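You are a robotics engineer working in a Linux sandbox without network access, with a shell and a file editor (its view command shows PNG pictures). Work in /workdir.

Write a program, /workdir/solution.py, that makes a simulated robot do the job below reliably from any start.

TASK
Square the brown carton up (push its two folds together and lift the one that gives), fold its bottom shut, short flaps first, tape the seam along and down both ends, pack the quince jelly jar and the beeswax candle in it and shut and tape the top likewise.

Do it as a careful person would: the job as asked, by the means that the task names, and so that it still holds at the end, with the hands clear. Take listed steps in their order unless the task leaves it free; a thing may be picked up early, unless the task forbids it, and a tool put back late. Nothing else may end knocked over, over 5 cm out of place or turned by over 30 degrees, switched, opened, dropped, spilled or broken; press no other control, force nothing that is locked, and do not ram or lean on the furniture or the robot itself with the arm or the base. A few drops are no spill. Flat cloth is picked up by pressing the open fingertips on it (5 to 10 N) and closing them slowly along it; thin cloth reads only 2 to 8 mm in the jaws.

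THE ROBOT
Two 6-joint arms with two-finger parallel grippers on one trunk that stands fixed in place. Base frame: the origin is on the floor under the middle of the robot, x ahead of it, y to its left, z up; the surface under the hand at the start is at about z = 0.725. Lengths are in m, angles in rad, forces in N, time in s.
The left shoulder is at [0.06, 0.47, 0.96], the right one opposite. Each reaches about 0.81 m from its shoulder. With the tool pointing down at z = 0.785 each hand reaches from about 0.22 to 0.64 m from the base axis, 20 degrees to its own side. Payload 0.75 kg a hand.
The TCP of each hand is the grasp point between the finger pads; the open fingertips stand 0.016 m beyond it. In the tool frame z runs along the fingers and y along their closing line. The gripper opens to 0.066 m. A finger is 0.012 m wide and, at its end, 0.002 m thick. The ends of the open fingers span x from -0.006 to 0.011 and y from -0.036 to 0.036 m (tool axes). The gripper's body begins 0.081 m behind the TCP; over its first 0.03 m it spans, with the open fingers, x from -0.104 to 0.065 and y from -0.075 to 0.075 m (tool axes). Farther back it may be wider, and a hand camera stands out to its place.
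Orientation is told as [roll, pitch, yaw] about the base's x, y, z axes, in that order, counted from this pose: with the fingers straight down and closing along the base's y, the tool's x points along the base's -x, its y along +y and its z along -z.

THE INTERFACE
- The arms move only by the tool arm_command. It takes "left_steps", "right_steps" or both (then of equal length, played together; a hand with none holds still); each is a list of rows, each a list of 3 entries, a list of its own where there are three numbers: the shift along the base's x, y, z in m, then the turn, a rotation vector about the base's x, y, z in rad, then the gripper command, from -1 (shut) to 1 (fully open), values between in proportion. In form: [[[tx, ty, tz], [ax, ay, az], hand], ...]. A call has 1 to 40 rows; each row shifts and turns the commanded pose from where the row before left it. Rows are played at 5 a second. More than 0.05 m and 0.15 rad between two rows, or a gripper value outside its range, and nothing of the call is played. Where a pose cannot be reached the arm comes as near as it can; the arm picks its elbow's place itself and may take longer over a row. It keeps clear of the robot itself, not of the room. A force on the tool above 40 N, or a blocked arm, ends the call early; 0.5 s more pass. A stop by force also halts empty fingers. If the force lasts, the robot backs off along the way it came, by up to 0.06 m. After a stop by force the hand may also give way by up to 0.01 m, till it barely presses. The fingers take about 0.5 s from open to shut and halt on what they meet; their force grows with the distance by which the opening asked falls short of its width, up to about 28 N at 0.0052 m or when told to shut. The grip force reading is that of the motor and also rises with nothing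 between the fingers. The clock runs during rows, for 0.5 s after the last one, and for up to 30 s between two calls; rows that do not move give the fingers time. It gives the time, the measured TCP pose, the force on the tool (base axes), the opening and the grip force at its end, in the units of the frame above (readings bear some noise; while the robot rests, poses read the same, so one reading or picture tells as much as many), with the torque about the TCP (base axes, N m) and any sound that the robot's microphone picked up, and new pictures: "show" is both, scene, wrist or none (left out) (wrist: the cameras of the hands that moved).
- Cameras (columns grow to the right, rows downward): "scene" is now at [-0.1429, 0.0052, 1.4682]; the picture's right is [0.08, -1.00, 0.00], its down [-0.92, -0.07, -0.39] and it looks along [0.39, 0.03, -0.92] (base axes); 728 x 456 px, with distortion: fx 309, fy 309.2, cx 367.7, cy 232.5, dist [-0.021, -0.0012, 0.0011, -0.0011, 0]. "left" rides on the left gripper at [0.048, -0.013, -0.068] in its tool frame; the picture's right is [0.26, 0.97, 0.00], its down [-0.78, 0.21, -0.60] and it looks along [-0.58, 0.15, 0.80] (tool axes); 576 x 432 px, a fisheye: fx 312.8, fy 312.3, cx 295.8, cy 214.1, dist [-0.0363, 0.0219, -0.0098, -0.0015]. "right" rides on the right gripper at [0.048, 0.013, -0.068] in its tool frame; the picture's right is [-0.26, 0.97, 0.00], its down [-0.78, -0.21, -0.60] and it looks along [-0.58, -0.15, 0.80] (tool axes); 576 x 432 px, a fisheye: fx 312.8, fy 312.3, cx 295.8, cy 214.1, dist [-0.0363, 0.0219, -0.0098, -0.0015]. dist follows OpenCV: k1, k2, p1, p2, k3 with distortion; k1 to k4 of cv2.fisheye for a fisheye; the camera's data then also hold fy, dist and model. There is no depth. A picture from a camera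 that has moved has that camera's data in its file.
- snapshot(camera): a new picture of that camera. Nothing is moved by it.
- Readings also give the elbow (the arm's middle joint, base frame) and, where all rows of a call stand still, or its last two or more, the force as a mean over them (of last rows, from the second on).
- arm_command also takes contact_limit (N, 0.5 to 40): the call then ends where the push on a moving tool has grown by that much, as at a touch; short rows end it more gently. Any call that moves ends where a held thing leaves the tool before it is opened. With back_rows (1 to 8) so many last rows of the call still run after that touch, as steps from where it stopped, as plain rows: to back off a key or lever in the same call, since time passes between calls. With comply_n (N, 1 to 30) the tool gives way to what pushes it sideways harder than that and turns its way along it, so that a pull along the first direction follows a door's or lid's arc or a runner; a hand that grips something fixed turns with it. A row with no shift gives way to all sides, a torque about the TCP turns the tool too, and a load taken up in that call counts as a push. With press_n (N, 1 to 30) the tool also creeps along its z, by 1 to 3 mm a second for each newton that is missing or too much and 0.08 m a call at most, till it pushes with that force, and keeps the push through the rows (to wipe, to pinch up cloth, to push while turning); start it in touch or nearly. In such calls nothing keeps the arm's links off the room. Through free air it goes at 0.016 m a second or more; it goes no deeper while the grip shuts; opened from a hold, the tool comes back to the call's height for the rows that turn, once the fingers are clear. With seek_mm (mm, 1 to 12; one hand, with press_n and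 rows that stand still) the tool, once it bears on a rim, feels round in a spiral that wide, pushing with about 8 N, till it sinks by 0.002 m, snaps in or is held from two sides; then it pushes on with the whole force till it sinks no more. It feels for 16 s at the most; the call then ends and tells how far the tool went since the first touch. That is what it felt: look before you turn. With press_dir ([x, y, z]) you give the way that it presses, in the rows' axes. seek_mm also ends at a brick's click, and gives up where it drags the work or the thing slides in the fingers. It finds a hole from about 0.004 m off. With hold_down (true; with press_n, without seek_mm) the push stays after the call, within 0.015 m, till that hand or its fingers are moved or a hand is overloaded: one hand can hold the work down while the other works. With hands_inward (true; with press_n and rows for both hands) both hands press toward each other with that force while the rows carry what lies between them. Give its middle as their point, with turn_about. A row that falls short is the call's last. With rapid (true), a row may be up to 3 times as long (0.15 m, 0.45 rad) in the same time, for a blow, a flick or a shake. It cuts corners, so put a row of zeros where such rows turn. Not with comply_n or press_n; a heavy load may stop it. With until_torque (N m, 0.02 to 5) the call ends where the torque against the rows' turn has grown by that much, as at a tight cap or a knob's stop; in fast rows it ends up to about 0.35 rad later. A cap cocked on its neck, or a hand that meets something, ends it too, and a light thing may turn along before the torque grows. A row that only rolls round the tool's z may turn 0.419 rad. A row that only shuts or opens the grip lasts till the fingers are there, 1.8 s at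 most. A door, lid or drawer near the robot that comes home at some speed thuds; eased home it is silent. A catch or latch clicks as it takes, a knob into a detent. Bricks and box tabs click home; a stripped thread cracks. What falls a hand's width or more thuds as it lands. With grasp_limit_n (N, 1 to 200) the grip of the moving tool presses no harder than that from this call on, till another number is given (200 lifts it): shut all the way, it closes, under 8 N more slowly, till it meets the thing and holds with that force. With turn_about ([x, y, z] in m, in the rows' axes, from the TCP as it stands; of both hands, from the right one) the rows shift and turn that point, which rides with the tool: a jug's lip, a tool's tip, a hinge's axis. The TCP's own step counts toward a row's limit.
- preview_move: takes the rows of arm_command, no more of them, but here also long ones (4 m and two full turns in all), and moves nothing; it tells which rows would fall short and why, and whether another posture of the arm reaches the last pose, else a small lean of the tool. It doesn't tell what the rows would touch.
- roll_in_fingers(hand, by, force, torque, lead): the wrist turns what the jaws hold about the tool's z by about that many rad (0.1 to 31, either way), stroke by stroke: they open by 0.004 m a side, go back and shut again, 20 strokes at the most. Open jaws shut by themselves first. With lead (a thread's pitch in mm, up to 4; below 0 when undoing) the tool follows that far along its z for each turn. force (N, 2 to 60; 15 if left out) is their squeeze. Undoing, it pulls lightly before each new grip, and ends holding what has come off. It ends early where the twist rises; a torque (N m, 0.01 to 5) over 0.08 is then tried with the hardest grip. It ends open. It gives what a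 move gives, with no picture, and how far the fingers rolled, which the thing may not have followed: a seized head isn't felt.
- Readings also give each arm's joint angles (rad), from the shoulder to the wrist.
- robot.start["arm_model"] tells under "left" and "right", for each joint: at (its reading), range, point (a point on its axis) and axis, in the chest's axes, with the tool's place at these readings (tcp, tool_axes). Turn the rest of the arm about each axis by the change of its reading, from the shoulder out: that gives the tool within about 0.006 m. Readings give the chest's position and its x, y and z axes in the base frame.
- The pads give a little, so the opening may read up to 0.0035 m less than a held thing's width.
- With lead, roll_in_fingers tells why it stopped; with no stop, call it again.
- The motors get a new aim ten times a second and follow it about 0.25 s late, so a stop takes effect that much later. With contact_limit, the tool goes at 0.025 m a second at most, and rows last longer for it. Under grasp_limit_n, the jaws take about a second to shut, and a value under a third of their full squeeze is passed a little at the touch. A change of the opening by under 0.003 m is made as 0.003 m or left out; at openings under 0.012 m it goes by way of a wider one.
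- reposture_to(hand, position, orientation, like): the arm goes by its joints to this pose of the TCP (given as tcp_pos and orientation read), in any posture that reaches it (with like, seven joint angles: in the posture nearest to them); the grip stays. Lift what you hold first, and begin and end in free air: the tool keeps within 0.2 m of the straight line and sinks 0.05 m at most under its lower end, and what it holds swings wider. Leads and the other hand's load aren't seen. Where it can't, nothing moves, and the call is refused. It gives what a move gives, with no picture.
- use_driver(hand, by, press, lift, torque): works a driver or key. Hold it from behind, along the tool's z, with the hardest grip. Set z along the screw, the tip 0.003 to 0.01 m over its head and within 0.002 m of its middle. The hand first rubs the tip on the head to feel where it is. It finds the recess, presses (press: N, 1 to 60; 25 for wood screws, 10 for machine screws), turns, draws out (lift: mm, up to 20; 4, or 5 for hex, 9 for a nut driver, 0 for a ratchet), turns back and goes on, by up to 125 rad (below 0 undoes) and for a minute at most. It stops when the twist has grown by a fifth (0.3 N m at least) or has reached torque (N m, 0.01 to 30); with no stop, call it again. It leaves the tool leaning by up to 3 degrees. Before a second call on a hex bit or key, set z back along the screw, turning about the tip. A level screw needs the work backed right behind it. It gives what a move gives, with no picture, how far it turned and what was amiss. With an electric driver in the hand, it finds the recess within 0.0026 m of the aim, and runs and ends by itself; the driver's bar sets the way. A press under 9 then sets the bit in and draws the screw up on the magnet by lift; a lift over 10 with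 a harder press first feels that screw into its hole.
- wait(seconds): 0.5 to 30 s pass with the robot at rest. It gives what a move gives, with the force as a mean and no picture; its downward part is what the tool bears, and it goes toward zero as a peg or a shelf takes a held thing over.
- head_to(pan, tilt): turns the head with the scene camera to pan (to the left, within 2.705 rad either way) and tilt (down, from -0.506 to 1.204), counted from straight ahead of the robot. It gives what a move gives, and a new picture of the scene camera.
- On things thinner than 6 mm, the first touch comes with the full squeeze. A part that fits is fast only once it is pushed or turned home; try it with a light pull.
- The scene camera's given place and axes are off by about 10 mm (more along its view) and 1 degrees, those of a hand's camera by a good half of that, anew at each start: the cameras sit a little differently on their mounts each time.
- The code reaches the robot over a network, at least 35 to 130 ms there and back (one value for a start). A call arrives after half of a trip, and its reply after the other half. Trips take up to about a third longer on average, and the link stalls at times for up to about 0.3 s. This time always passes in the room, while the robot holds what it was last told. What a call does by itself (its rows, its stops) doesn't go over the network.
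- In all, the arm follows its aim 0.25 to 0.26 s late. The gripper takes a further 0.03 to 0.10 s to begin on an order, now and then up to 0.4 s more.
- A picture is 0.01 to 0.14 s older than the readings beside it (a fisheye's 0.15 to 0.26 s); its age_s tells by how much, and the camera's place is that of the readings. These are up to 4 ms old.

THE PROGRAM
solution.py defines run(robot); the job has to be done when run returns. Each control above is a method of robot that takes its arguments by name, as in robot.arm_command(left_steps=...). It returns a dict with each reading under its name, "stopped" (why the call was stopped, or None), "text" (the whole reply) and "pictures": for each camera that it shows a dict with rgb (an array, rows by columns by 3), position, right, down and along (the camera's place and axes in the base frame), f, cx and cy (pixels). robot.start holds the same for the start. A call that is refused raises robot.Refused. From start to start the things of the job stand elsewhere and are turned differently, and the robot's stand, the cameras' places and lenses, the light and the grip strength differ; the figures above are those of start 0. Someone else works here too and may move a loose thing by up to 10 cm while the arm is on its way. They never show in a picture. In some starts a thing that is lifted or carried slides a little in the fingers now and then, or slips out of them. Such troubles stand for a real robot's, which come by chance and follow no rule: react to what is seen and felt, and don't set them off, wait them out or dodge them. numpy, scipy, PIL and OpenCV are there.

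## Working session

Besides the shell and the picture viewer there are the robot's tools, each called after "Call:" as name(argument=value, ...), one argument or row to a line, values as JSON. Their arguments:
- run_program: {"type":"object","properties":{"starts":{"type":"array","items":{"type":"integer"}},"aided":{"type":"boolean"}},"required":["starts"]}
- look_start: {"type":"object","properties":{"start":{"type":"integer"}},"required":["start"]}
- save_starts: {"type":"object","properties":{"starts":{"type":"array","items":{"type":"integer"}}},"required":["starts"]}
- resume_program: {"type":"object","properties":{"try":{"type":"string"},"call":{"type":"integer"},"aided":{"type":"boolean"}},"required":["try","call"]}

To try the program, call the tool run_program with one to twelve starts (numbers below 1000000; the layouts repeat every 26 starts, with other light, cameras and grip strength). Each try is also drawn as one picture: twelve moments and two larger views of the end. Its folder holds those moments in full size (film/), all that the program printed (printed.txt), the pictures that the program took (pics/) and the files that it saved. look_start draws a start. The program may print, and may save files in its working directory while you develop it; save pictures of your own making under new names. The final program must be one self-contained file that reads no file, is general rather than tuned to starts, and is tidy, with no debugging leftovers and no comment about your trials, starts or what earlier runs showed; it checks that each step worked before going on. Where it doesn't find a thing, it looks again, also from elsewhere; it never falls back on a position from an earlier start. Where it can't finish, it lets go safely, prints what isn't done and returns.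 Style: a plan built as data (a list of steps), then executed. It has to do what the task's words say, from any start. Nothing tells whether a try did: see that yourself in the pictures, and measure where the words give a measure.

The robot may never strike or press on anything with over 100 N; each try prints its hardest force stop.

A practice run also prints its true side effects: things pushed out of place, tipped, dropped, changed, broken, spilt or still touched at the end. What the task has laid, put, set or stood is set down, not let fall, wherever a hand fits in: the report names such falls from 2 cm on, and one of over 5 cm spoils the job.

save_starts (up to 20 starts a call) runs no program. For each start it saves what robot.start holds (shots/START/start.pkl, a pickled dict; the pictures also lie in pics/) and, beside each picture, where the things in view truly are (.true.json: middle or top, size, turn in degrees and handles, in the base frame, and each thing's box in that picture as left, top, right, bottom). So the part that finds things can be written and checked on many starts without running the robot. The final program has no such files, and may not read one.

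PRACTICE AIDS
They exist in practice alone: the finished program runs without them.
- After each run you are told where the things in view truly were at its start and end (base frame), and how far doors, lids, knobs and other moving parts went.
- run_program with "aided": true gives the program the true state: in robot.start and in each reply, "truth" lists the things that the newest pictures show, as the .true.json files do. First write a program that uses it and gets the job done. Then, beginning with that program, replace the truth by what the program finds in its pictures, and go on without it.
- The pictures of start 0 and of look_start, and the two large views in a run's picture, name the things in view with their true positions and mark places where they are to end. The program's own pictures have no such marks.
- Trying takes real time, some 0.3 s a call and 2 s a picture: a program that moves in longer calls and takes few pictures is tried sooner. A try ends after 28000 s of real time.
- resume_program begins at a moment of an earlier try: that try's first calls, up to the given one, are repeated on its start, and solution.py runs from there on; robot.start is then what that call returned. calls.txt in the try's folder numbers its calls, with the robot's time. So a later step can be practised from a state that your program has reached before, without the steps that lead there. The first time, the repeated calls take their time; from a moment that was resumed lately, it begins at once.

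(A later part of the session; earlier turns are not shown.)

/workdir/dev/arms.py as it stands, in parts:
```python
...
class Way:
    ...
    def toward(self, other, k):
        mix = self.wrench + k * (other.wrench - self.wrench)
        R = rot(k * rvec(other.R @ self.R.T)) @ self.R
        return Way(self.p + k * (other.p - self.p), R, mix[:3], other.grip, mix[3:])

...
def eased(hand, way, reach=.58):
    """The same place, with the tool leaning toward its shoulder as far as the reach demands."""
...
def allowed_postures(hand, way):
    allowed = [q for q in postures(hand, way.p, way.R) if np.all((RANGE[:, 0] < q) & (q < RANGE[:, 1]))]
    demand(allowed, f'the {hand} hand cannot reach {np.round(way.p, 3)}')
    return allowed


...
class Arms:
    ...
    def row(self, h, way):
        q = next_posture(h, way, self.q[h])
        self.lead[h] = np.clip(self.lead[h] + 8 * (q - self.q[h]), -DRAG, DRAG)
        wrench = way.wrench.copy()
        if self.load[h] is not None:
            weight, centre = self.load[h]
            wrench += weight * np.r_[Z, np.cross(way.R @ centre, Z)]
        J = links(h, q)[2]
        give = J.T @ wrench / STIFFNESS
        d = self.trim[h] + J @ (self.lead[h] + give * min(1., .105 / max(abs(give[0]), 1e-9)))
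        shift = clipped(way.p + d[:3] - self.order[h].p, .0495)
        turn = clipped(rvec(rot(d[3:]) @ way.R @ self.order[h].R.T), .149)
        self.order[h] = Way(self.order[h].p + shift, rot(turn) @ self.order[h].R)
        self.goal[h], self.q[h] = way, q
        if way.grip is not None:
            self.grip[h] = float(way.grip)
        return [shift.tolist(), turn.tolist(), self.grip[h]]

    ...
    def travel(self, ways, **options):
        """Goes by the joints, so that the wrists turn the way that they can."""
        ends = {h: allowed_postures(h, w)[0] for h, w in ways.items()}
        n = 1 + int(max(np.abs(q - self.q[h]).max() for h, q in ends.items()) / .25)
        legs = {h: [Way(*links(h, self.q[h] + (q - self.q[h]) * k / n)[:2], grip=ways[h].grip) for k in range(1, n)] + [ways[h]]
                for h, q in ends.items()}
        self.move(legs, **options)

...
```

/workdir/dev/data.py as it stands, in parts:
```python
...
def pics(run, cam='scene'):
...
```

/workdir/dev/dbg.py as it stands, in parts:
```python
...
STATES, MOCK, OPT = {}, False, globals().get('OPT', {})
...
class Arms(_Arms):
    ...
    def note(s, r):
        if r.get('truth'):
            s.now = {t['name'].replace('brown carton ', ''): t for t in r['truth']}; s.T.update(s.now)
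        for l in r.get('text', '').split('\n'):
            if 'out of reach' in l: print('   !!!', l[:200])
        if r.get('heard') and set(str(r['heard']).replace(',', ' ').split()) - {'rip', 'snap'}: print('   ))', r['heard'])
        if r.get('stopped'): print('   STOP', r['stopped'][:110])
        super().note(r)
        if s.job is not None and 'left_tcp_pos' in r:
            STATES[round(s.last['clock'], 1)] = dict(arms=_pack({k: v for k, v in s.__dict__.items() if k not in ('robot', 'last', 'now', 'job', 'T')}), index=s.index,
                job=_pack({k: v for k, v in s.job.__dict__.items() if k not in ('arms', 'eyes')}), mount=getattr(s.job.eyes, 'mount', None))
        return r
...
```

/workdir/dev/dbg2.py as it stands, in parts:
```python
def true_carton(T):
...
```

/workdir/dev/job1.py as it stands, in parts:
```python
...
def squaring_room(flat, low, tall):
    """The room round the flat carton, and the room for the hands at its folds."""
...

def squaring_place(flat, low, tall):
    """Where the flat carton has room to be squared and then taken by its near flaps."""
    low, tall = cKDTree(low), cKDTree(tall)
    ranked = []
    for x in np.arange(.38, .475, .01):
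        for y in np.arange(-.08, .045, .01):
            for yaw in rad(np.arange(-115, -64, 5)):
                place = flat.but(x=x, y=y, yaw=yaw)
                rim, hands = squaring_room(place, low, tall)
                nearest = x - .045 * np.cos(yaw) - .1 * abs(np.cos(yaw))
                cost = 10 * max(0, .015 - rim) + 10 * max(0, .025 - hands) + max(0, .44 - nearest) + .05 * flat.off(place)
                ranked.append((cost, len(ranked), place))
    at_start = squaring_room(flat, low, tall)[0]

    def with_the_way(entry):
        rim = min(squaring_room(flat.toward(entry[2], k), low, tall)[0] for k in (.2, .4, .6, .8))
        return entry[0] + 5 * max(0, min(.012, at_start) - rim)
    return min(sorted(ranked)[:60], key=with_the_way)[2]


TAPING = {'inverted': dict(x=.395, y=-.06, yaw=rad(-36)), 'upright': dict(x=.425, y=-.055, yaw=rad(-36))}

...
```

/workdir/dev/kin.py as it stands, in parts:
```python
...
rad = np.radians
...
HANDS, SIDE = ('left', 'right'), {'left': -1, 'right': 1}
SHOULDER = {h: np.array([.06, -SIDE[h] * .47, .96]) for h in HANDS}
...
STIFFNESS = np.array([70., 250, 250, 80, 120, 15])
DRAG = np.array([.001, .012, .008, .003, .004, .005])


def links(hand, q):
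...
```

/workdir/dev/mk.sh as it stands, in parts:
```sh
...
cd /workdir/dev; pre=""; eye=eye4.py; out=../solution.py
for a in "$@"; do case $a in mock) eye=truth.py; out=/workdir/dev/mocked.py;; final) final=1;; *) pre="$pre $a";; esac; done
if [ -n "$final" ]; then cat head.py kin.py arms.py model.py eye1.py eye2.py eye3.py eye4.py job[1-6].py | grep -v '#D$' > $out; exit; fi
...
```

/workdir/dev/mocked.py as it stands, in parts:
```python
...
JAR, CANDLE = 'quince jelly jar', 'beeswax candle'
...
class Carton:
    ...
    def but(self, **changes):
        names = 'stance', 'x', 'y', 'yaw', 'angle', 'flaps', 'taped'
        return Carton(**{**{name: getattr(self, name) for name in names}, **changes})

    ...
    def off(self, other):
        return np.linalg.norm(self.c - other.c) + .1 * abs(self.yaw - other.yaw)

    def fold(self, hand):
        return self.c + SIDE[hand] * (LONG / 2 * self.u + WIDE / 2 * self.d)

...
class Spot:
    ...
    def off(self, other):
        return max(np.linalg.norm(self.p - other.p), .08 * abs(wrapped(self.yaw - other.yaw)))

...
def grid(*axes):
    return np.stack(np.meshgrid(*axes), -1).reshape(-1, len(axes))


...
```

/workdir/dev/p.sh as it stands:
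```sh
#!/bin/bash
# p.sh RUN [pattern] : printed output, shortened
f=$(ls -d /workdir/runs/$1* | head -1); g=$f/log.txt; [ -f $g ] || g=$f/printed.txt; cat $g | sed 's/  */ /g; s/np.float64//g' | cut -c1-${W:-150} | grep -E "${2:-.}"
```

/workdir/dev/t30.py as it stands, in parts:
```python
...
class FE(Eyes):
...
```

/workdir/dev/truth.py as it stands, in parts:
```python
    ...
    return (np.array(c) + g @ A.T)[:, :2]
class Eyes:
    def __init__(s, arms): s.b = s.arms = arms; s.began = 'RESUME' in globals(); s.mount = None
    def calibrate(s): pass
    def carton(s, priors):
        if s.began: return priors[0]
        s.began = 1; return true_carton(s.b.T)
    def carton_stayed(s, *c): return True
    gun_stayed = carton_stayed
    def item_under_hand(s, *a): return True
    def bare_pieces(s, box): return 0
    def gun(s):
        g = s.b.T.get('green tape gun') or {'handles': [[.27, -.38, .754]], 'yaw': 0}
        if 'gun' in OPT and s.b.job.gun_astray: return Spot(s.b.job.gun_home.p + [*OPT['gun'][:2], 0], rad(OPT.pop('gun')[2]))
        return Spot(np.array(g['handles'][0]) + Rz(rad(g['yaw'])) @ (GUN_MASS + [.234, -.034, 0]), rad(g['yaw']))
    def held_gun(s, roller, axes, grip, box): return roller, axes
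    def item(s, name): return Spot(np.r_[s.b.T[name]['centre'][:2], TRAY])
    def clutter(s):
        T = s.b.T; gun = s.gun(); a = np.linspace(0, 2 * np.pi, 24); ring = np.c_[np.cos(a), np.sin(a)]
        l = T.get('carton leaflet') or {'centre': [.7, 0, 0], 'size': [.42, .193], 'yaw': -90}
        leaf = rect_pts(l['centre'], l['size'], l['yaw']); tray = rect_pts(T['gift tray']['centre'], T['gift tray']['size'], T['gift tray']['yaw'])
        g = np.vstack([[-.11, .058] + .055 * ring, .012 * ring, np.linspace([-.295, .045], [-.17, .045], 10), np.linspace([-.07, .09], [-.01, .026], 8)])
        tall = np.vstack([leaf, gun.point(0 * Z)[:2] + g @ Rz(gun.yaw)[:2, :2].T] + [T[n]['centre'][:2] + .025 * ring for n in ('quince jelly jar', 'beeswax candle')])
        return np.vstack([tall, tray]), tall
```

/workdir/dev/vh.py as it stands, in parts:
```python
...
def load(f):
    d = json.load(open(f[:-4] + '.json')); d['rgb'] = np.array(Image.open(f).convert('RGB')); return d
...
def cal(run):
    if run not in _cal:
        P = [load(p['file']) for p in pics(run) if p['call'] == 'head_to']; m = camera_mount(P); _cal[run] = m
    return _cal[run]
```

```bash
cd /workdir/dev && W=150 ./p.sh 082_start5 '====|seen|TRUE|stayed|Setb|  at|crease|clamped|carried' | sed -n '/STEP 4/,/STEP 5/p;/STEP 12/,$p' | head -75
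```

```text
==== STEP 4 fold_long t 174.2
 TRUE wall 87 b[117 117 -1 -1] t[0 0 1 1] ton [0.352, -0.11, 0.841] y-36.0 t90
 stayed? 4 mm q 2.03
crease right 14 0.051 5.0
crease right 28 0.048 6
crease right 42 0.049 6
crease right 56 0.048 6
crease right 70 0.048 6
crease left 35 0.063 5.0
crease left 58 0.063 6
crease left 63 0.067 6
 seen carton inverted [ 0.395 -0.056] yaw -35 angle 88 [103. 53. 0.] q 2.13 err [-1. -0. 0. 1.]
 TRUE wall 87 b[113 113 54 -1] t[? ? 1 ?] ton [0.354, -0.108, 0.841] y-36.0 t90
Setback (fold the long bottom flaps): a long flap still stands
 TRUE wall 87 b[113 113 54 -1] t[? ? 1 ?] ton [0.354, -0.108, 0.841] y-36.0 t90
 seen carton inverted [ 0.395 -0.056] yaw -35 angle 88 [103. 53. 0.] q 2.14 err [-0. 0. 0. 2.]
 TRUE wall 87 b[113 113 54 -1] t[? ? 1 ?] ton [0.354, -0.108, 0.841] y-36.0 t90
==== STEP 4 fold_long t 226.5
 TRUE wall 87 b[113 113 54 -1] t[0 ? 1 2] ton [0.354, -0.108, 0.841] y-36.0 t90
 stayed? 2 mm q 2.12
crease right 15 0.05 5.0
crease right 30 0.047 6
crease right 47 0.046 6
crease right 64 0.046 6
crease left 23 0.048 5.0
crease left 32 0.045 6
crease left 36 0.04 6
crease left 44 0.038 8.5
crease left 53 0.041 7.5
crease left 58 0.043 6.5
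crease left 68 0.045 9.0
 seen carton inverted [ 0.384 -0.068] yaw -32 angle 88 [103. 53. 53.] q 2.15 err [-0. 0. -0. 1.]
 TRUE wall 87 b[107 107 54 49] t[? 0 2 ?] ton [0.347, -0.123, 0.841] y-32.0 t90
==== STEP 5 hold_shut t 270.9
==== STEP 12 straighten t 493.9
 TRUE wall 87 b[105 ? 91 91] t[0 ? 1 0] ton [0.358, -0.136, 0.841] y-28.0 t90
 stayed? 5 mm q 1.22
clamped l t 505.5 p [ 0.32 -0.046 0.92 ] e [2. 1. 4.] [ 1. 1. -0.] F [-6.1, 4.1, -2.1] op 0.0661
clamped r t 505.5 p [ 0.452 -0.117 0.913] e [-2. 4. -3.] [-0. 0. -0.] F [6.8, -1.7, -1.9] op 0.0661
carried l t 511.0 p [0.428 0.073 0.927] e [-5. -4. 5.] [ 1. 2. -1.] F [-2.9, 9.4, -1.3] op 0.0661
carried r t 511.0 p [ 0.435 -0.076 0.924] e [2. 1. 1.] [-2. -0. 0.] F [-0.6, -8.1, 0.5] op 0.0661
 seen carton inverted [ 0.441 -0.006] yaw -87 angle 86 [103. 90. 90.] q 2.00 err [ 1. 0. 1. -1.]
 TRUE wall 87 b[105 105 91 91] t[0 0 ? ?] ton [0.373, -0.005, 0.841] y-88.0 t90
==== STEP 13 lay_down t 522.9
 TRUE wall 87 b[105 105 91 91] t[0 0 1 1] ton [0.373, -0.005, 0.841] y-88.0 t90
 stayed? 0 mm q 1.83
clamped l t 534.0 p [0.353 0.059 0.856] e [-7. -8. 5.] [ 0. 0. -2.] F [0.4, -0.3, -2.2] op 0.0661
clamped r t 534.0 p [ 0.358 -0.077 0.854] e [-9. 10. 3.] [-1. -0. 2.] F [1.2, 0.8, -3.2] op 0.0661
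carried l t 541.6 p [0.431 0.056 0.889] e [-17. -22. 3.] [-0. 1. -1.] F [-4.7, 2.5, -0.1] op 0.0661
carried r t 541.6 p [ 0.433 -0.058 0.896] e [-15. 20. 10.] [ 0. -1. 2.] F [-5.3, -4.4, 7.3] op 0.0661
 not seen carton q 0.77
 seen carton lying [ 0.598 -0.01 ] yaw -84 angle 87 [0. 0. 0.] q 0.97 
 TRUE wall ? b[? ? ? ?] t[-1 -1 ? ?] ton [0.682, 0.003, 0.846] y-85.0 t127
Setback (lay it on its side): the carton is not to be seen
 TRUE wall ? b[? ? ? ?] t[-1 -1 ? ?] ton [0.682, 0.003, 0.846] y-85.0 t127
 not seen carton q 0.70
 seen carton lying [ 0.63 -0.028] yaw -83 angle 107 [0. 0. 0.] q 0.91 
 TRUE wall ? b[? ? ? ?] t[-1 -1 ? ?] ton [0.682, 0.003, 0.846] y-85.0 t127
==== STEP 12 straighten t 574.8
==== STEP 13 lay_down t 575.8
==== STEP 14 stand t 576.9
 TRUE wall 87 b[105 105 ? 91] t[-1 -1 1 1] ton [0.682, 0.003, 0.846] y-85.0 t127
 stayed? 184 mm q 1.09
 not seen carton q 0.83
 seen carton lying [ 0.625 -0.006] yaw -83 angle 87 [0. 0. 0.] q 1.09 
 TRUE wall ? b[? ? ? ?] t[-1 -1 ? ?] ton [0.682, 0.003, 0.846] y-85.0 t127
Setback (stand it on its bottom): the carton is not to be seen
 TRUE wall ? b[? ? ? ?] t[-1 -1 ? ?] ton [0.682, 0.003, 0.846] y-85.0 t127
 not seen carton q 1.19
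 seen carton lying [ 0.631 -0.005] yaw -83 angle 88 [0. 0. 0.] q 1.10 
 TRUE wall ? b[? ? ? ?] t[-1 -1 ? ?] ton [0.682, 0.003, 0.846] y-85.0 t127
==== STEP 14 stand t 610.4
 TRUE wall 87 b[105 105 ? 91] t[-1 -1 1 1] ton [0.682, 0.003, 0.846] y-85.0 t127
 stayed? 172 mm q 1.10
 not seen carton q 0.81
```

View /workdir/runs/082_start5/film.png

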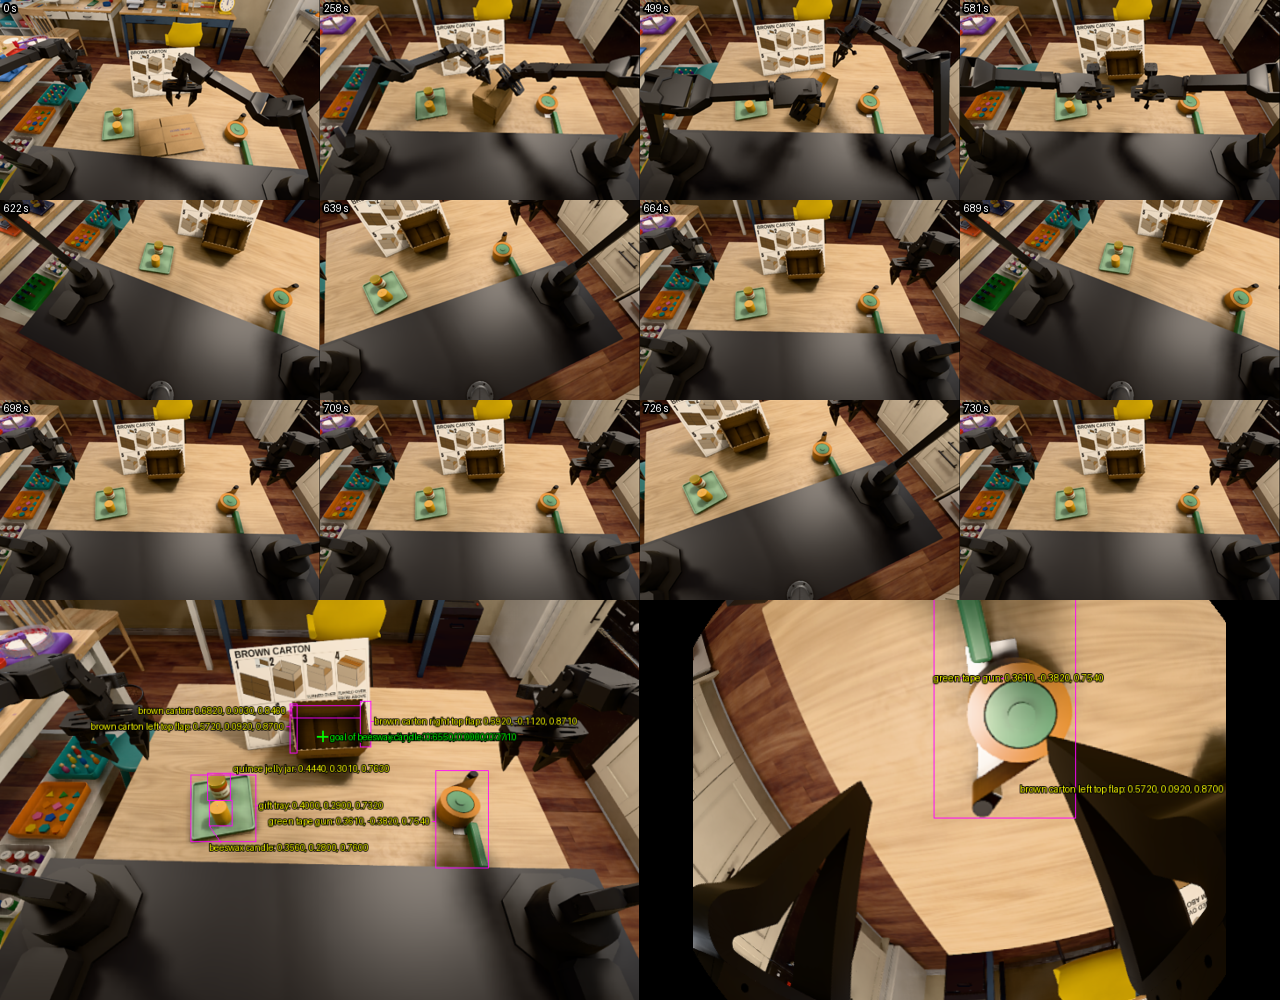

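```bash
cd /workdir/dev && for r in 081_start7 082_start15 082_start5; do echo == $r; W=130 ./p.sh $r | sed -n '/STEP 12/,/STEP 14/p' | grep -E 'seen|clamped|carried' | head -12; done; python3 - <<'E'
import pickle,numpy as np
L=pickle.load(open('/workdir/runs/082_start5/log.pkl','rb'))
for n,kw,r in L:
    if 523<r.get('clock',0)<548 and n=='arm_command': print(r['clock'],len(kw.get('right_steps',[])),r['left_tcp_pos'],r['left_ft_force'],r['right_tcp_pos'],r['right_ft_force'],r.get('heard'))
E
W=150 ./p.sh 082_start1 '====|seen|TRUE|tape|Setb|  at|press|rolled|sounds|held q|hold' | sed -n '/STEP 5/,$p' | head -64
```

```text
== 081_start7
clamped l t 444.8 p [ 0.321 -0.017 0.917] e [-1. -0. 1.] [ 2. 1. -1.] F [-6.8, 3.8, -1.7] op 0.0659
clamped r t 444.8 p [ 0.451 -0.103 0.914] e [ 1. 2. -2.] [-1. 0. -1.] F [5.7, -2.9, -1.8] op 0.0659
carried l t 450.1 p [0.428 0.074 0.927] e [-5. -4. 4.] [ 1. 1. -1.] F [-3.1, 9.2, -0.5] op 0.0659
carried r t 450.1 p [ 0.435 -0.08 0.919] e [ 3. -3. -4.] [-2. 0. -1.] F [1.4, -5.8, -0.6] op 0.0659
 seen carton inverted [ 0.442 -0. ] yaw -88 angle 87 [103. 90. 90.] q 2.22 err [ 1. -0. -0. 0.]
clamped l t 472.7 p [0.361 0.072 0.854] e [-2. -2. 3.] [ 1. 0. -1.] F [1.1, 3.7, -2.6] op 0.0659
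clamped r t 472.7 p [ 0.366 -0.079 0.85 ] e [-2. 1. -1.] [-1. 0. 0.] F [1.2, -5.1, -2.2] op 0.0659
carried l t 480.3 p [0.448 0.078 0.887] e [1. 1. 1.] [ 1. 1. -0.] F [-5.2, 12.8, 0.5] op 0.0659
carried r t 480.3 p [ 0.446 -0.077 0.885] e [-1. 1. -1.] [-1. -0. 0.] F [-4.2, -10.6, 2.4] op 0.0659
 seen carton lying [ 0.422 -0.011] yaw -90 angle 93 [0. 0. 0.] q 1.90 err [-4. -1. 1. -0.]
== 082_start15
clamped l t 443.4 p [ 0.322 -0.014 0.915] e [ 0. 0. -1.] [ 2. 1. -0.] F [-7.4, 5.7, -1.8] op 0.0661
clamped r t 443.4 p [ 0.447 -0.113 0.908] e [ 2. -6. -8.] [-1. 1. -1.] F [6.5, -5.1, -3.6] op 0.0661
carried l t 448.6 p [0.432 0.076 0.924] e [-1. -1. 2.] [ 1. 1. -0.] F [-2.3, 10.0, -0.5] op 0.0661
carried r t 448.6 p [ 0.433 -0.082 0.917] e [-0. -4. -5.] [-2. 1. -0.] F [-0.8, -8.6, -2.4] op 0.0661
 seen carton inverted [0.44 0.002] yaw -89 angle 86 [103. 90. 90.] q 1.96 err [ 0. -1. 1. -1.]
clamped l t 471.9 p [0.366 0.082 0.85 ] e [ 4. 4. -0.] [1. 1. 1.] F [1.1, 7.1, -2.6] op 0.0661
clamped r t 471.9 p [ 0.369 -0.084 0.847] e [ 3. -7. -4.] [-1. 1. -1.] F [0.3, -6.9, -2.3] op 0.0661
carried l t 479.5 p [0.451 0.083 0.883] e [ 4. 5. -3.] [2. 0. 1.] F [-4.6, 14.4, 0.7] op 0.0661
carried r t 479.5 p [ 0.442 -0.073 0.889] e [-6. 5. 3.] [-1. 0. -0.] F [-5.5, -12.4, 6.3] op 0.0661
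 seen carton lying [0.437 0.008] yaw -90 angle 94 [0. 0. 0.] q 2.00 err [ 0. -1. -0. 1.]
== 082_start5
clamped l t 505.5 p [ 0.32 -0.046 0.92 ] e [2. 1. 4.] [ 1. 1. -0.] F [-6.1, 4.1, -2.1] op 0.0661
clamped r t 505.5 p [ 0.452 -0.117 0.913] e [-2. 4. -3.] [-0. 0. -0.] F [6.8, -1.7, -1.9] op 0.0661
carried l t 511.0 p [0.428 0.073 0.927] e [-5. -4. 5.] [ 1. 2. -1.] F [-2.9, 9.4, -1.3] op 0.0661
carried r t 511.0 p [ 0.435 -0.076 0.924] e [2. 1. 1.] [-2. -0. 0.] F [-0.6, -8.1, 0.5] op 0.0661
 seen carton inverted [ 0.441 -0.006] yaw -87 angle 86 [103. 90. 90.] q 2.00 err [ 1. 0. 1. -1.]
clamped l t 534.0 p [0.353 0.059 0.856] e [-7. -8. 5.] [ 0. 0. -2.] F [0.4, -0.3, -2.2] op 0.0661
clamped r t 534.0 p [ 0.358 -0.077 0.854] e [-9. 10. 3.] [-1. -0. 2.] F [1.2, 0.8, -3.2] op 0.0661
carried l t 541.6 p [0.431 0.056 0.889] e [-17. -22. 3.] [-0. 1. -1.] F [-4.7, 2.5, -0.1] op 0.0661
carried r t 541.6 p [ 0.433 -0.058 0.896] e [-15. 20. 10.] [ 0. -1. 2.] F [-5.3, -4.4, 7.3] op 0.0661
 not seen carton q 0.77
 seen carton lying [ 0.598 -0.01 ] yaw -84 angle 87 [0. 0. 0.] q 0.97 
Setback (lay it on its side): the carton is not to be seen
528.1 23 [0.3331, 0.1409, 0.9064] [0.5, -0.2, 1.3] [0.3468, -0.1572, 0.904] [-0.5, 0.0, 1.9] None
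529.9 3 [0.3568, 0.0847, 0.8467] [-1.3, 1.7, 1.2] [0.3699, -0.1028, 0.8425] [-1.2, -0.2, 0.6] None
530.6 1 [0.3606, 0.0824, 0.8404] [-0.3, 1.7, 1.0] [0.3686, -0.0996, 0.8417] [-0.9, 0.8, 0.9] None
531.5 1 [0.3611, 0.0822, 0.8407] [-0.5, 1.4, 1.1] [0.3662, -0.1029, 0.8378] [-1.0, 1.3, 0.1] None
534.0 10 [0.3531, 0.059, 0.8558] [0.4, -0.3, -2.2] [0.3581, -0.0768, 0.854] [1.2, 0.8, -3.2] None
541.6 35 [0.4308, 0.0556, 0.8889] [-4.7, 2.5, -0.1] [0.4328, -0.0576, 0.8961] [-5.3, -4.4, 7.3] None
543.8 8 [0.4512, 0.0761, 0.8793] [1.5, -1.4, 1.0] [0.4484, -0.076, 0.8777] [-3.9, -3.8, 1.8] None
545.8 7 [0.4296, 0.1034, 0.9151] [4.4, -2.8, -1.0] [0.4257, -0.1026, 0.9117] [4.1, 2.4, -1.1] None
546.7 2 [0.4296, 0.1022, 0.9674] [0.4, -1.0, -1.7] [0.4264, -0.103, 0.9648] [0.2, 0.8, -1.7] None
==== STEP 5 hold_shut t 214.3
 TRUE wall 87 b[103 103 54 52] t[0 ? 2 1] ton [0.346, -0.113, 0.841] y-38.0 t90
hold l t 230.3 p [ 0.333 -0.02 0.91 ] e [-4. 3. 1.] [ 2. 1. -0.] F [-0.3, -0.3, 10.7] op 0.0368
 TRUE wall 87 b[103 103 91 88] t[0 ? 1 1] ton [0.345, -0.111, 0.842] y-38.0 t90
==== STEP 6 take_gun t 231.9
 seen gun [ 0.366 -0.379 0.754] yaw 2 q 3.90 err [ 1. -1. 0.] 0 tilt 0
 held q 2.60 change [ 2. -1. 14.] [-4. -2. -1.] err [-5. -3. 1.]
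==== STEP 7 tape_far_end t 266.5
 held q 2.69 change [3. 2. 5.] [-1. -0. 0.] err [-3. -3. 5.]
 held q 2.94 change [ 0. -1. -0.] [ 0. 0. -0.] err [-3. -4. 3.]
press -103 -1 -42 F -7 -5 op 0.022 r
press -98 -1 -41 F -6 -4 op 0.0224 r
press -93 -1 -41 F -7 -4 op 0.0224 r
 held q 3.12 change [ 5. 20. -10.] [1. 2. 5.] err [-3. -6. 2.]
rolled -108 -2 -4 F -5 -6 op 0.0232 rrr
==== STEP 8 tape_seam t 290.3
 held q 2.71 change [ 0. -17. -13.] [ 2. 5. -5.] err [-8. -8. 1.]
press -92 -2 19 F -1 8 op 0.0216 rrrr
press -91 4 19 F 1 -3 op 0.0216 rrrr
 held q 2.72 change [ 0. -1. 1.] [-1. 0. -1.] err [ -8. -10. 1.]
rolled -33 2 18 F -1 -0 op 0.0216 rrrrrr
 held q 2.45 change [ 1. 4. -1.] [2. 0. 1.] err [-10. -8. -1.]
press -50 -3 19 F -0 9 op 0.0216 rrrrrrrr
press -49 1 19 F -0 -0 op 0.0216 rrrrrrrr
 held q 2.43 change [ 1. 1. -0.] [ 0. -0. -0.] err [-7. -7. -3.]
rolled 58 -2 17 F -2 3 op 0.0216 rrrrrrrrrrrrrr
 held q 2.38 change [9. 5. 1.] [-1. -0. -1.] err [-6. -5. -2.]
press 50 -2 14 F 1 4 op 0.0216 rrrrrrrrrrrrrr
 held q 2.49 change [1. 3. 0.] [ 0. -0. 1.] err [-5. -4. -3.]
rolled 94 1 1 F -4 3 op 0.0228 rrrrrrrrrrrrrrrr
 held q 2.33 change [ 4. -8. -11.] [-0. 3. -2.] err [-7. -6. -2.]
press 46 0 9 F 1 3 op 0.0216 rrrrrrrrrrrrrrrrsrr
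press 46 -0 7 F 1 5 op 0.0216 rrrrrrrrrrrrrrrrsrr
press 45 0 5 F 2 4 op 0.0216 rrrrrrrrrrrrrrrrsrr
 held q 2.35 change [ 2. 14. -2.] [0. 0. 3.] err [-7. -7. -4.]
rolled 93 1 10 F -4 2 op 0.022 rrrrrrrrrrrrrrrrsrrrrr
==== STEP 9 tape_near_end t 385.3
 held q 2.59 change [ 1. -7. 2.] [-0. -1. -2.] err [-5. -3. -3.]
press 103 -6 -5 F 8 -4 op 0.0224 rrrrrrrrrrrrrrrrsrrrrrsr
press 104 -5 -10 F 12 -4 op 0.0224 rrrrrrrrrrrrrrrrsrrrrrsr
press 103 -3 -10 F 11 -4 op 0.0228 rrrrrrrrrrrrrrrrsrrrrrsr
 held q 2.61 change [ -3. -26. 1.] [ 3. -1. -6.] err [-2. -2. -8.]
rolled 119 -2 -44 F 7 -3 op 0.0228 rrrrrrrrrrrrrrrrsrrrrrsrr
sounds rrrrrrrrrrrrrrrrsrrrrrsrrs
==== STEP 10 return_gun t 426.3
 held q 2.65 change [-3. 2. -5.] [1. 0. 0.] err [ 5. 8. -10.]
 seen gun [ 0.377 -0.392 0.754] yaw -0 q 3.80 err [ 1. -1. 0.] 1 tilt 0
==== STEP 11 check_tape t 460.1
 seen carton inverted [ 0.384 -0.059] yaw -38 angle 88 [103. 90. 90.] q 1.68 err [-1. -1. 0. 1.]
 TRUE wall 87 b[103 ? 91 91] t[? ? 1 ?] ton [0.341, -0.108, 0.841] y-38.0 t90
 tape [0.42 0.59 0.58 0.58 0.58 0.58 0.58 0.58 0.58 0.58 0.58 0.58 0.41 0.52] [0.41 0.42 0.42 0.42 0.42 0.42 0.42 0.42 0.42 0.42 0.42 0.42 0.4 0.41]
Setback (check the tape of the bottom): the strip of tape seems to have a gap
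 at t 460.1 check_tape:1514 verify:1040 demand:298 demand:94
 TRUE wall 87 b[103 ? 91 91] t[? ? 1 ?] ton [0.341, -0.108, 0.841] y-38.0 t90
 seen carton inverted [ 0.384 -0.059] yaw -38 angle 88 [103. 53. 53.] q 1.72 err [-1. -1. 0. 1.]
 TRUE wall 87 b[103 ? 91 91] t[? ? 1 ?] ton [0.341, -0.108, 0.841] y-38.0 t90
==== STEP 5 hold_shut t 471.4
 TRUE wall 87 b[103 ? 91 91] t[0 ? 1 0] ton [0.341, -0.108, 0.841] y-38.0 t90
hold l t 486.8 p [ 0.323 -0.018 0.91 ] e [-9. -0. 0.] [ 1. 1. -1.] F [-2.5, 0.2, 15.4] op 0.036
 TRUE wall 87 b[103 ? 91 91] t[0 ? 2 1] ton [0.341, -0.107, 0.841] y-38.0 t90
==== STEP 6 take_gun t 488.5
 seen gun [ 0.377 -0.392 0.754] yaw -0 q 3.80 err [ 1. -1. 0.] 1 tilt 0
Setback (take the tape gun): stopped in row 6 (right hand): the held thing left the tool; the commanded pose is now the measured one
 TRUE wall 87 b[103 ? 91 91] t[0 ? 1 1] ton [0.342, -0.107, 0.841] y-38.0 t90
```

View /workdir/runs/082_start1/film.png

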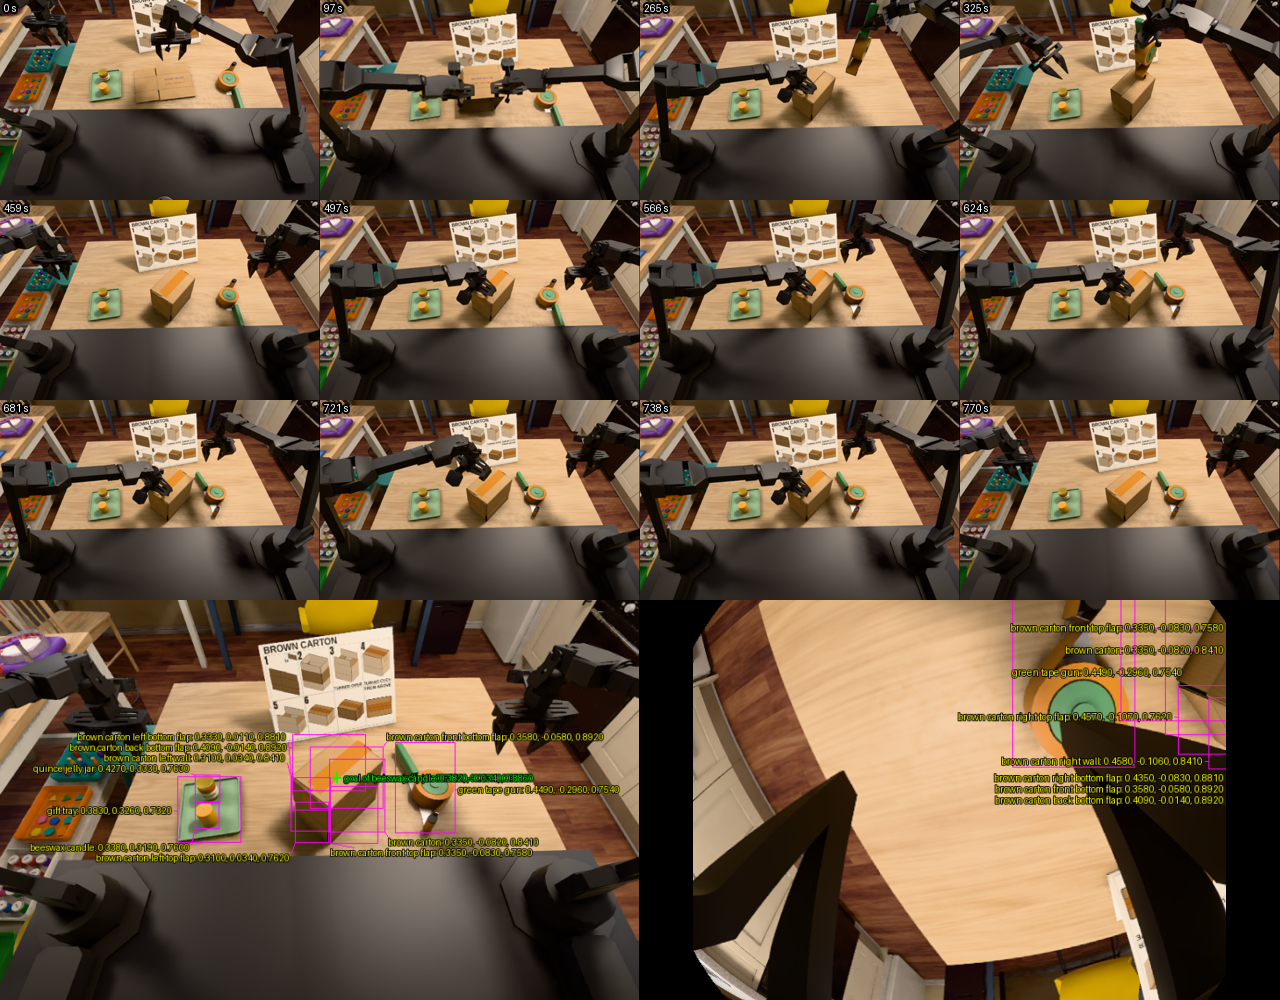

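```bash
cd /workdir/dev && cat > /tmp/e.py <<'EOF'
s=open('job1.py').read()
a=s.index("def squaring_place"); b=s.index("TAPING =")
s=s[:a]+'''def strongest_push(flat):
    """The force with which both soft shoulders can push the folds together."""
    return MOST_LAG * STIFFNESS[0] / max(abs(np.cross(flat.fold(h) - SHOULDER[h], flat.u)[2]) for h in HANDS)


def squaring_place(flat, force, low, tall):
    """Where the flat carton has room to be squared with that force and, if it can be, then taken by its near flaps."""
    low, tall = cKDTree(low), cKDTree(tall)
    ranked = []
    for x, y, yaw in grid(np.arange(.35, .455, .01), np.arange(-.08, .045, .01), rad(np.arange(-110, -69, 5))):
        place = flat.but(x=x, y=y, yaw=yaw)
        rim, hands = squaring_room(place, low, tall)
        cramped = 10 * max(0, .012 - rim) + 10 * max(0, .025 - hands)
        nearest = x - .045 * np.cos(yaw) - .1 * abs(np.cos(yaw))
        cost = cramped + .06 * max(0, force - strongest_push(place)) + .5 * max(0, .44 - nearest) + .05 * flat.off(place)
        ranked.append((cost, len(ranked), place))
    at_start = squaring_room(flat, low, tall)[0]

    def with_the_way(entry):
        rim = min(squaring_room(flat.toward(entry[2], k), low, tall)[0] for k in (.2, .4, .6, .8))
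        return entry[0] + 5 * max(0, min(.01, at_start) - rim)
    return min(sorted(ranked)[:60], key=with_the_way)[2]


'''+s[b:]
open('job1.py','w').write(s)
s=open('kin.py').read()
s=s.replace("DRAG = np.array([.001, .012, .008, .003, .004, .005])\n","DRAG = np.array([.001, .012, .008, .003, .004, .005])\nMOST_LAG = .105  # of the first joint behind its aim; with more, the arm counts as blocked\n")
open('kin.py','w').write(s)
s=open('arms.py').read()
s=s.replace("min(1., .105 / max","min(1., MOST_LAG / max")
s=s.replace('''        ends = {h: allowed_postures(h, w)[0] for h, w in ways.items()}''','''        ways = {h: eased(h, way, .59) for h, way in ways.items()}
        ends = {h: allowed_postures(h, way)[0] for h, way in ways.items()}''')
open('arms.py','w').write(s)
EOF
python3 /tmp/e.py; cat > t32.py <<'EOF'
from t30 import *
exec(open('truth.py').read().replace('class Eyes','class TE')); OPT={}
class B: pass
def say(tag,flat,low,tall):
    o=''
    for F in (18.5,21.5):
        t=time.time(); p=squaring_place(flat,F,low,tall); r=squaring_room(p,cKDTree(low),cKDTree(tall))
        o+=' | %.2f %5.2f %4.0f F%.0f rim %2.0f hands %3.0f'%(p.x,p.y,np.degrees(p.yaw),strongest_push(p),r[0]*1e3,r[1]*1e3)
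    print(tag,'%.2f %5.2f %4.0f'%(flat.x,flat.y,np.degrees(flat.yaw)),o,'t%.1f'%(time.time()-t))
for run in ('082_start2','082_start1','082_start5','082_start15'):
    m=cal(run); p=[p for p in pics(run) if p['call']=='head_to'][3]
    say(run,true_carton(p['truth']),*FE(m,p['file']).clutter())
for n in range(26):
    T={}
    for c in ('scene','left','right'):
        for t in json.load(open(f'../shots/{n}/pics/000_{c}.true.json'))['things']: T[t['name'].replace('brown carton ','')]=t
    b=B(); b.T=T; c=true_carton(T)
    if c is None or 'gift tray' not in T or JAR not in T or CANDLE not in T: print(n,'?'); continue
    say(n,c,*TE(b).clutter())
EOF
python3 t32.py
```

```text
082_start2 0.38 -0.03 -119  | 0.44 -0.03  -90 F19 rim 65 hands  32 | 0.40 -0.04  -90 F22 rim 88 hands  33 t0.3
082_start1 0.40 -0.00  -83  | 0.44 -0.02  -90 F19 rim 83 hands  35 | 0.40 -0.02  -90 F22 rim 86 hands  30 t0.3
082_start5 0.36 -0.00  -75  | 0.44 -0.05  -90 F19 rim 74 hands  32 | 0.35 -0.07  -95 F22 rim 70 hands  22 t0.3
082_start15 0.38 -0.02 -114  | 0.44 -0.02  -90 F19 rim 71 hands  26 | 0.41 -0.02  -90 F21 rim 80 hands  22 t0.3
0 0.37 -0.06  -76  | 0.44 -0.02  -90 F19 rim 47 hands  25 | 0.40 -0.02  -90 F22 rim 78 hands  25 t0.3
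1 0.40 -0.00  -83  | 0.44 -0.02  -90 F19 rim 76 hands  34 | 0.40 -0.02  -90 F22 rim 78 hands  30 t0.3
2 0.38 -0.03 -119  | 0.44 -0.03  -90 F19 rim 47 hands  30 | 0.40 -0.04  -90 F22 rim 79 hands  28 t0.3
3 0.42 -0.00  -71  | 0.45 -0.05  -90 F19 rim 83 hands  25 | 0.37 -0.04  -90 F24 rim 74 hands  26 t0.3
4 0.35 -0.02 -125  | 0.35 -0.04 -100 F20 rim 25 hands  27 | 0.40 -0.07  -90 F22 rim 11 hands  15 t0.3
5 0.36 -0.00  -75  | 0.44 -0.05  -90 F19 rim 47 hands  31 | 0.42 -0.05  -90 F20 rim 65 hands  24 t0.3
6 0.37 -0.02 -117  | 0.45 -0.02  -90 F19 rim 57 hands  23 | 0.35 -0.04  -95 F22 rim 61 hands  21 t0.3
7 0.40 -0.01  -94  | 0.44 -0.06  -90 F19 rim 47 hands  34 | 0.38 -0.05  -90 F23 rim 79 hands  26 t0.3
8 0.40 -0.01  -76  | 0.44 -0.04  -90 F19 rim 47 hands  29 | 0.35 -0.06  -95 F22 rim 69 hands  20 t0.3
9 0.44  0.01  -56  | 0.45 -0.04  -90 F19 rim 37 hands  25 | 0.35 -0.06  -95 F22 rim 69 hands  29 t0.3
10 0.37 -0.04  -69  | 0.45 -0.06  -90 F19 rim 37 hands  26 | 0.40 -0.05  -90 F22 rim 73 hands  17 t0.3
11 0.37 -0.05 -116  | 0.35 -0.05 -100 F20 rim 25 hands  24 | 0.40 -0.08  -90 F22 rim  8 hands  16 t0.3
12 0.40 -0.03  -97  | 0.45 -0.03  -90 F19 rim 37 hands  20 | 0.37 -0.04  -90 F24 rim 47 hands  15 t0.3
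13 0.40 -0.02  -80  | 0.39 -0.04  -85 F20 rim 59 hands  25 | 0.37 -0.04  -90 F24 rim 68 hands  25 t0.3
14 0.39 -0.02 -112  | 0.45 -0.04  -90 F19 rim 37 hands  24 | 0.35 -0.06  -95 F22 rim 67 hands  26 t0.3
15 0.38 -0.02 -114  | 0.44 -0.02  -90 F19 rim 47 hands  26 | 0.40 -0.03  -90 F22 rim 86 hands  27 t0.3
16 0.38 -0.05  -63  | 0.44 -0.05  -90 F19 rim 68 hands  38 | 0.40 -0.05  -90 F22 rim 90 hands  34 t0.3
17 0.34  0.01 -119  | 0.35 -0.03 -105 F18 rim 29 hands  24 | 0.38 -0.08  -90 F23 rim  4 hands  25 t0.3
18 0.42 -0.03  -83  | 0.44 -0.04  -90 F19 rim 47 hands  28 | 0.35 -0.06  -95 F22 rim 69 hands  20 t0.3
19 0.36 -0.03 -110  | 0.36 -0.03 -100 F19 rim 15 hands  20 | 0.41 -0.06  -90 F21 rim  3 hands  25 t0.3
20 0.34 -0.01 -112  | 0.38 -0.04  -85 F21 rim 53 hands  25 | 0.35 -0.04  -90 F25 rim 60 hands  29 t0.3
21 0.33 -0.02 -122  | 0.38 -0.07  -90 F23 rim  7 hands  25 | 0.38 -0.07  -90 F23 rim  7 hands  25 t0.3
22 0.38  0.01  -69  | 0.39 -0.03  -85 F20 rim  8 hands  20 | 0.41 -0.03  -90 F21 rim  6 hands  20 t0.3
23 0.42 -0.05  -76  | 0.44 -0.05  -90 F19 rim 80 hands  25 | 0.38 -0.04  -90 F23 rim 89 hands  26 t0.3
24 0.42 -0.01  -85  | 0.35 -0.02 -105 F18 rim 27 hands  27 | 0.38 -0.07  -90 F23 rim  5 hands  24 t0.3
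25 0.38 -0.06 -123  | 0.44 -0.05  -90 F19 rim 49 hands  26 | 0.39 -0.05  -90 F22 rim 85 hands  22 t0.3
```

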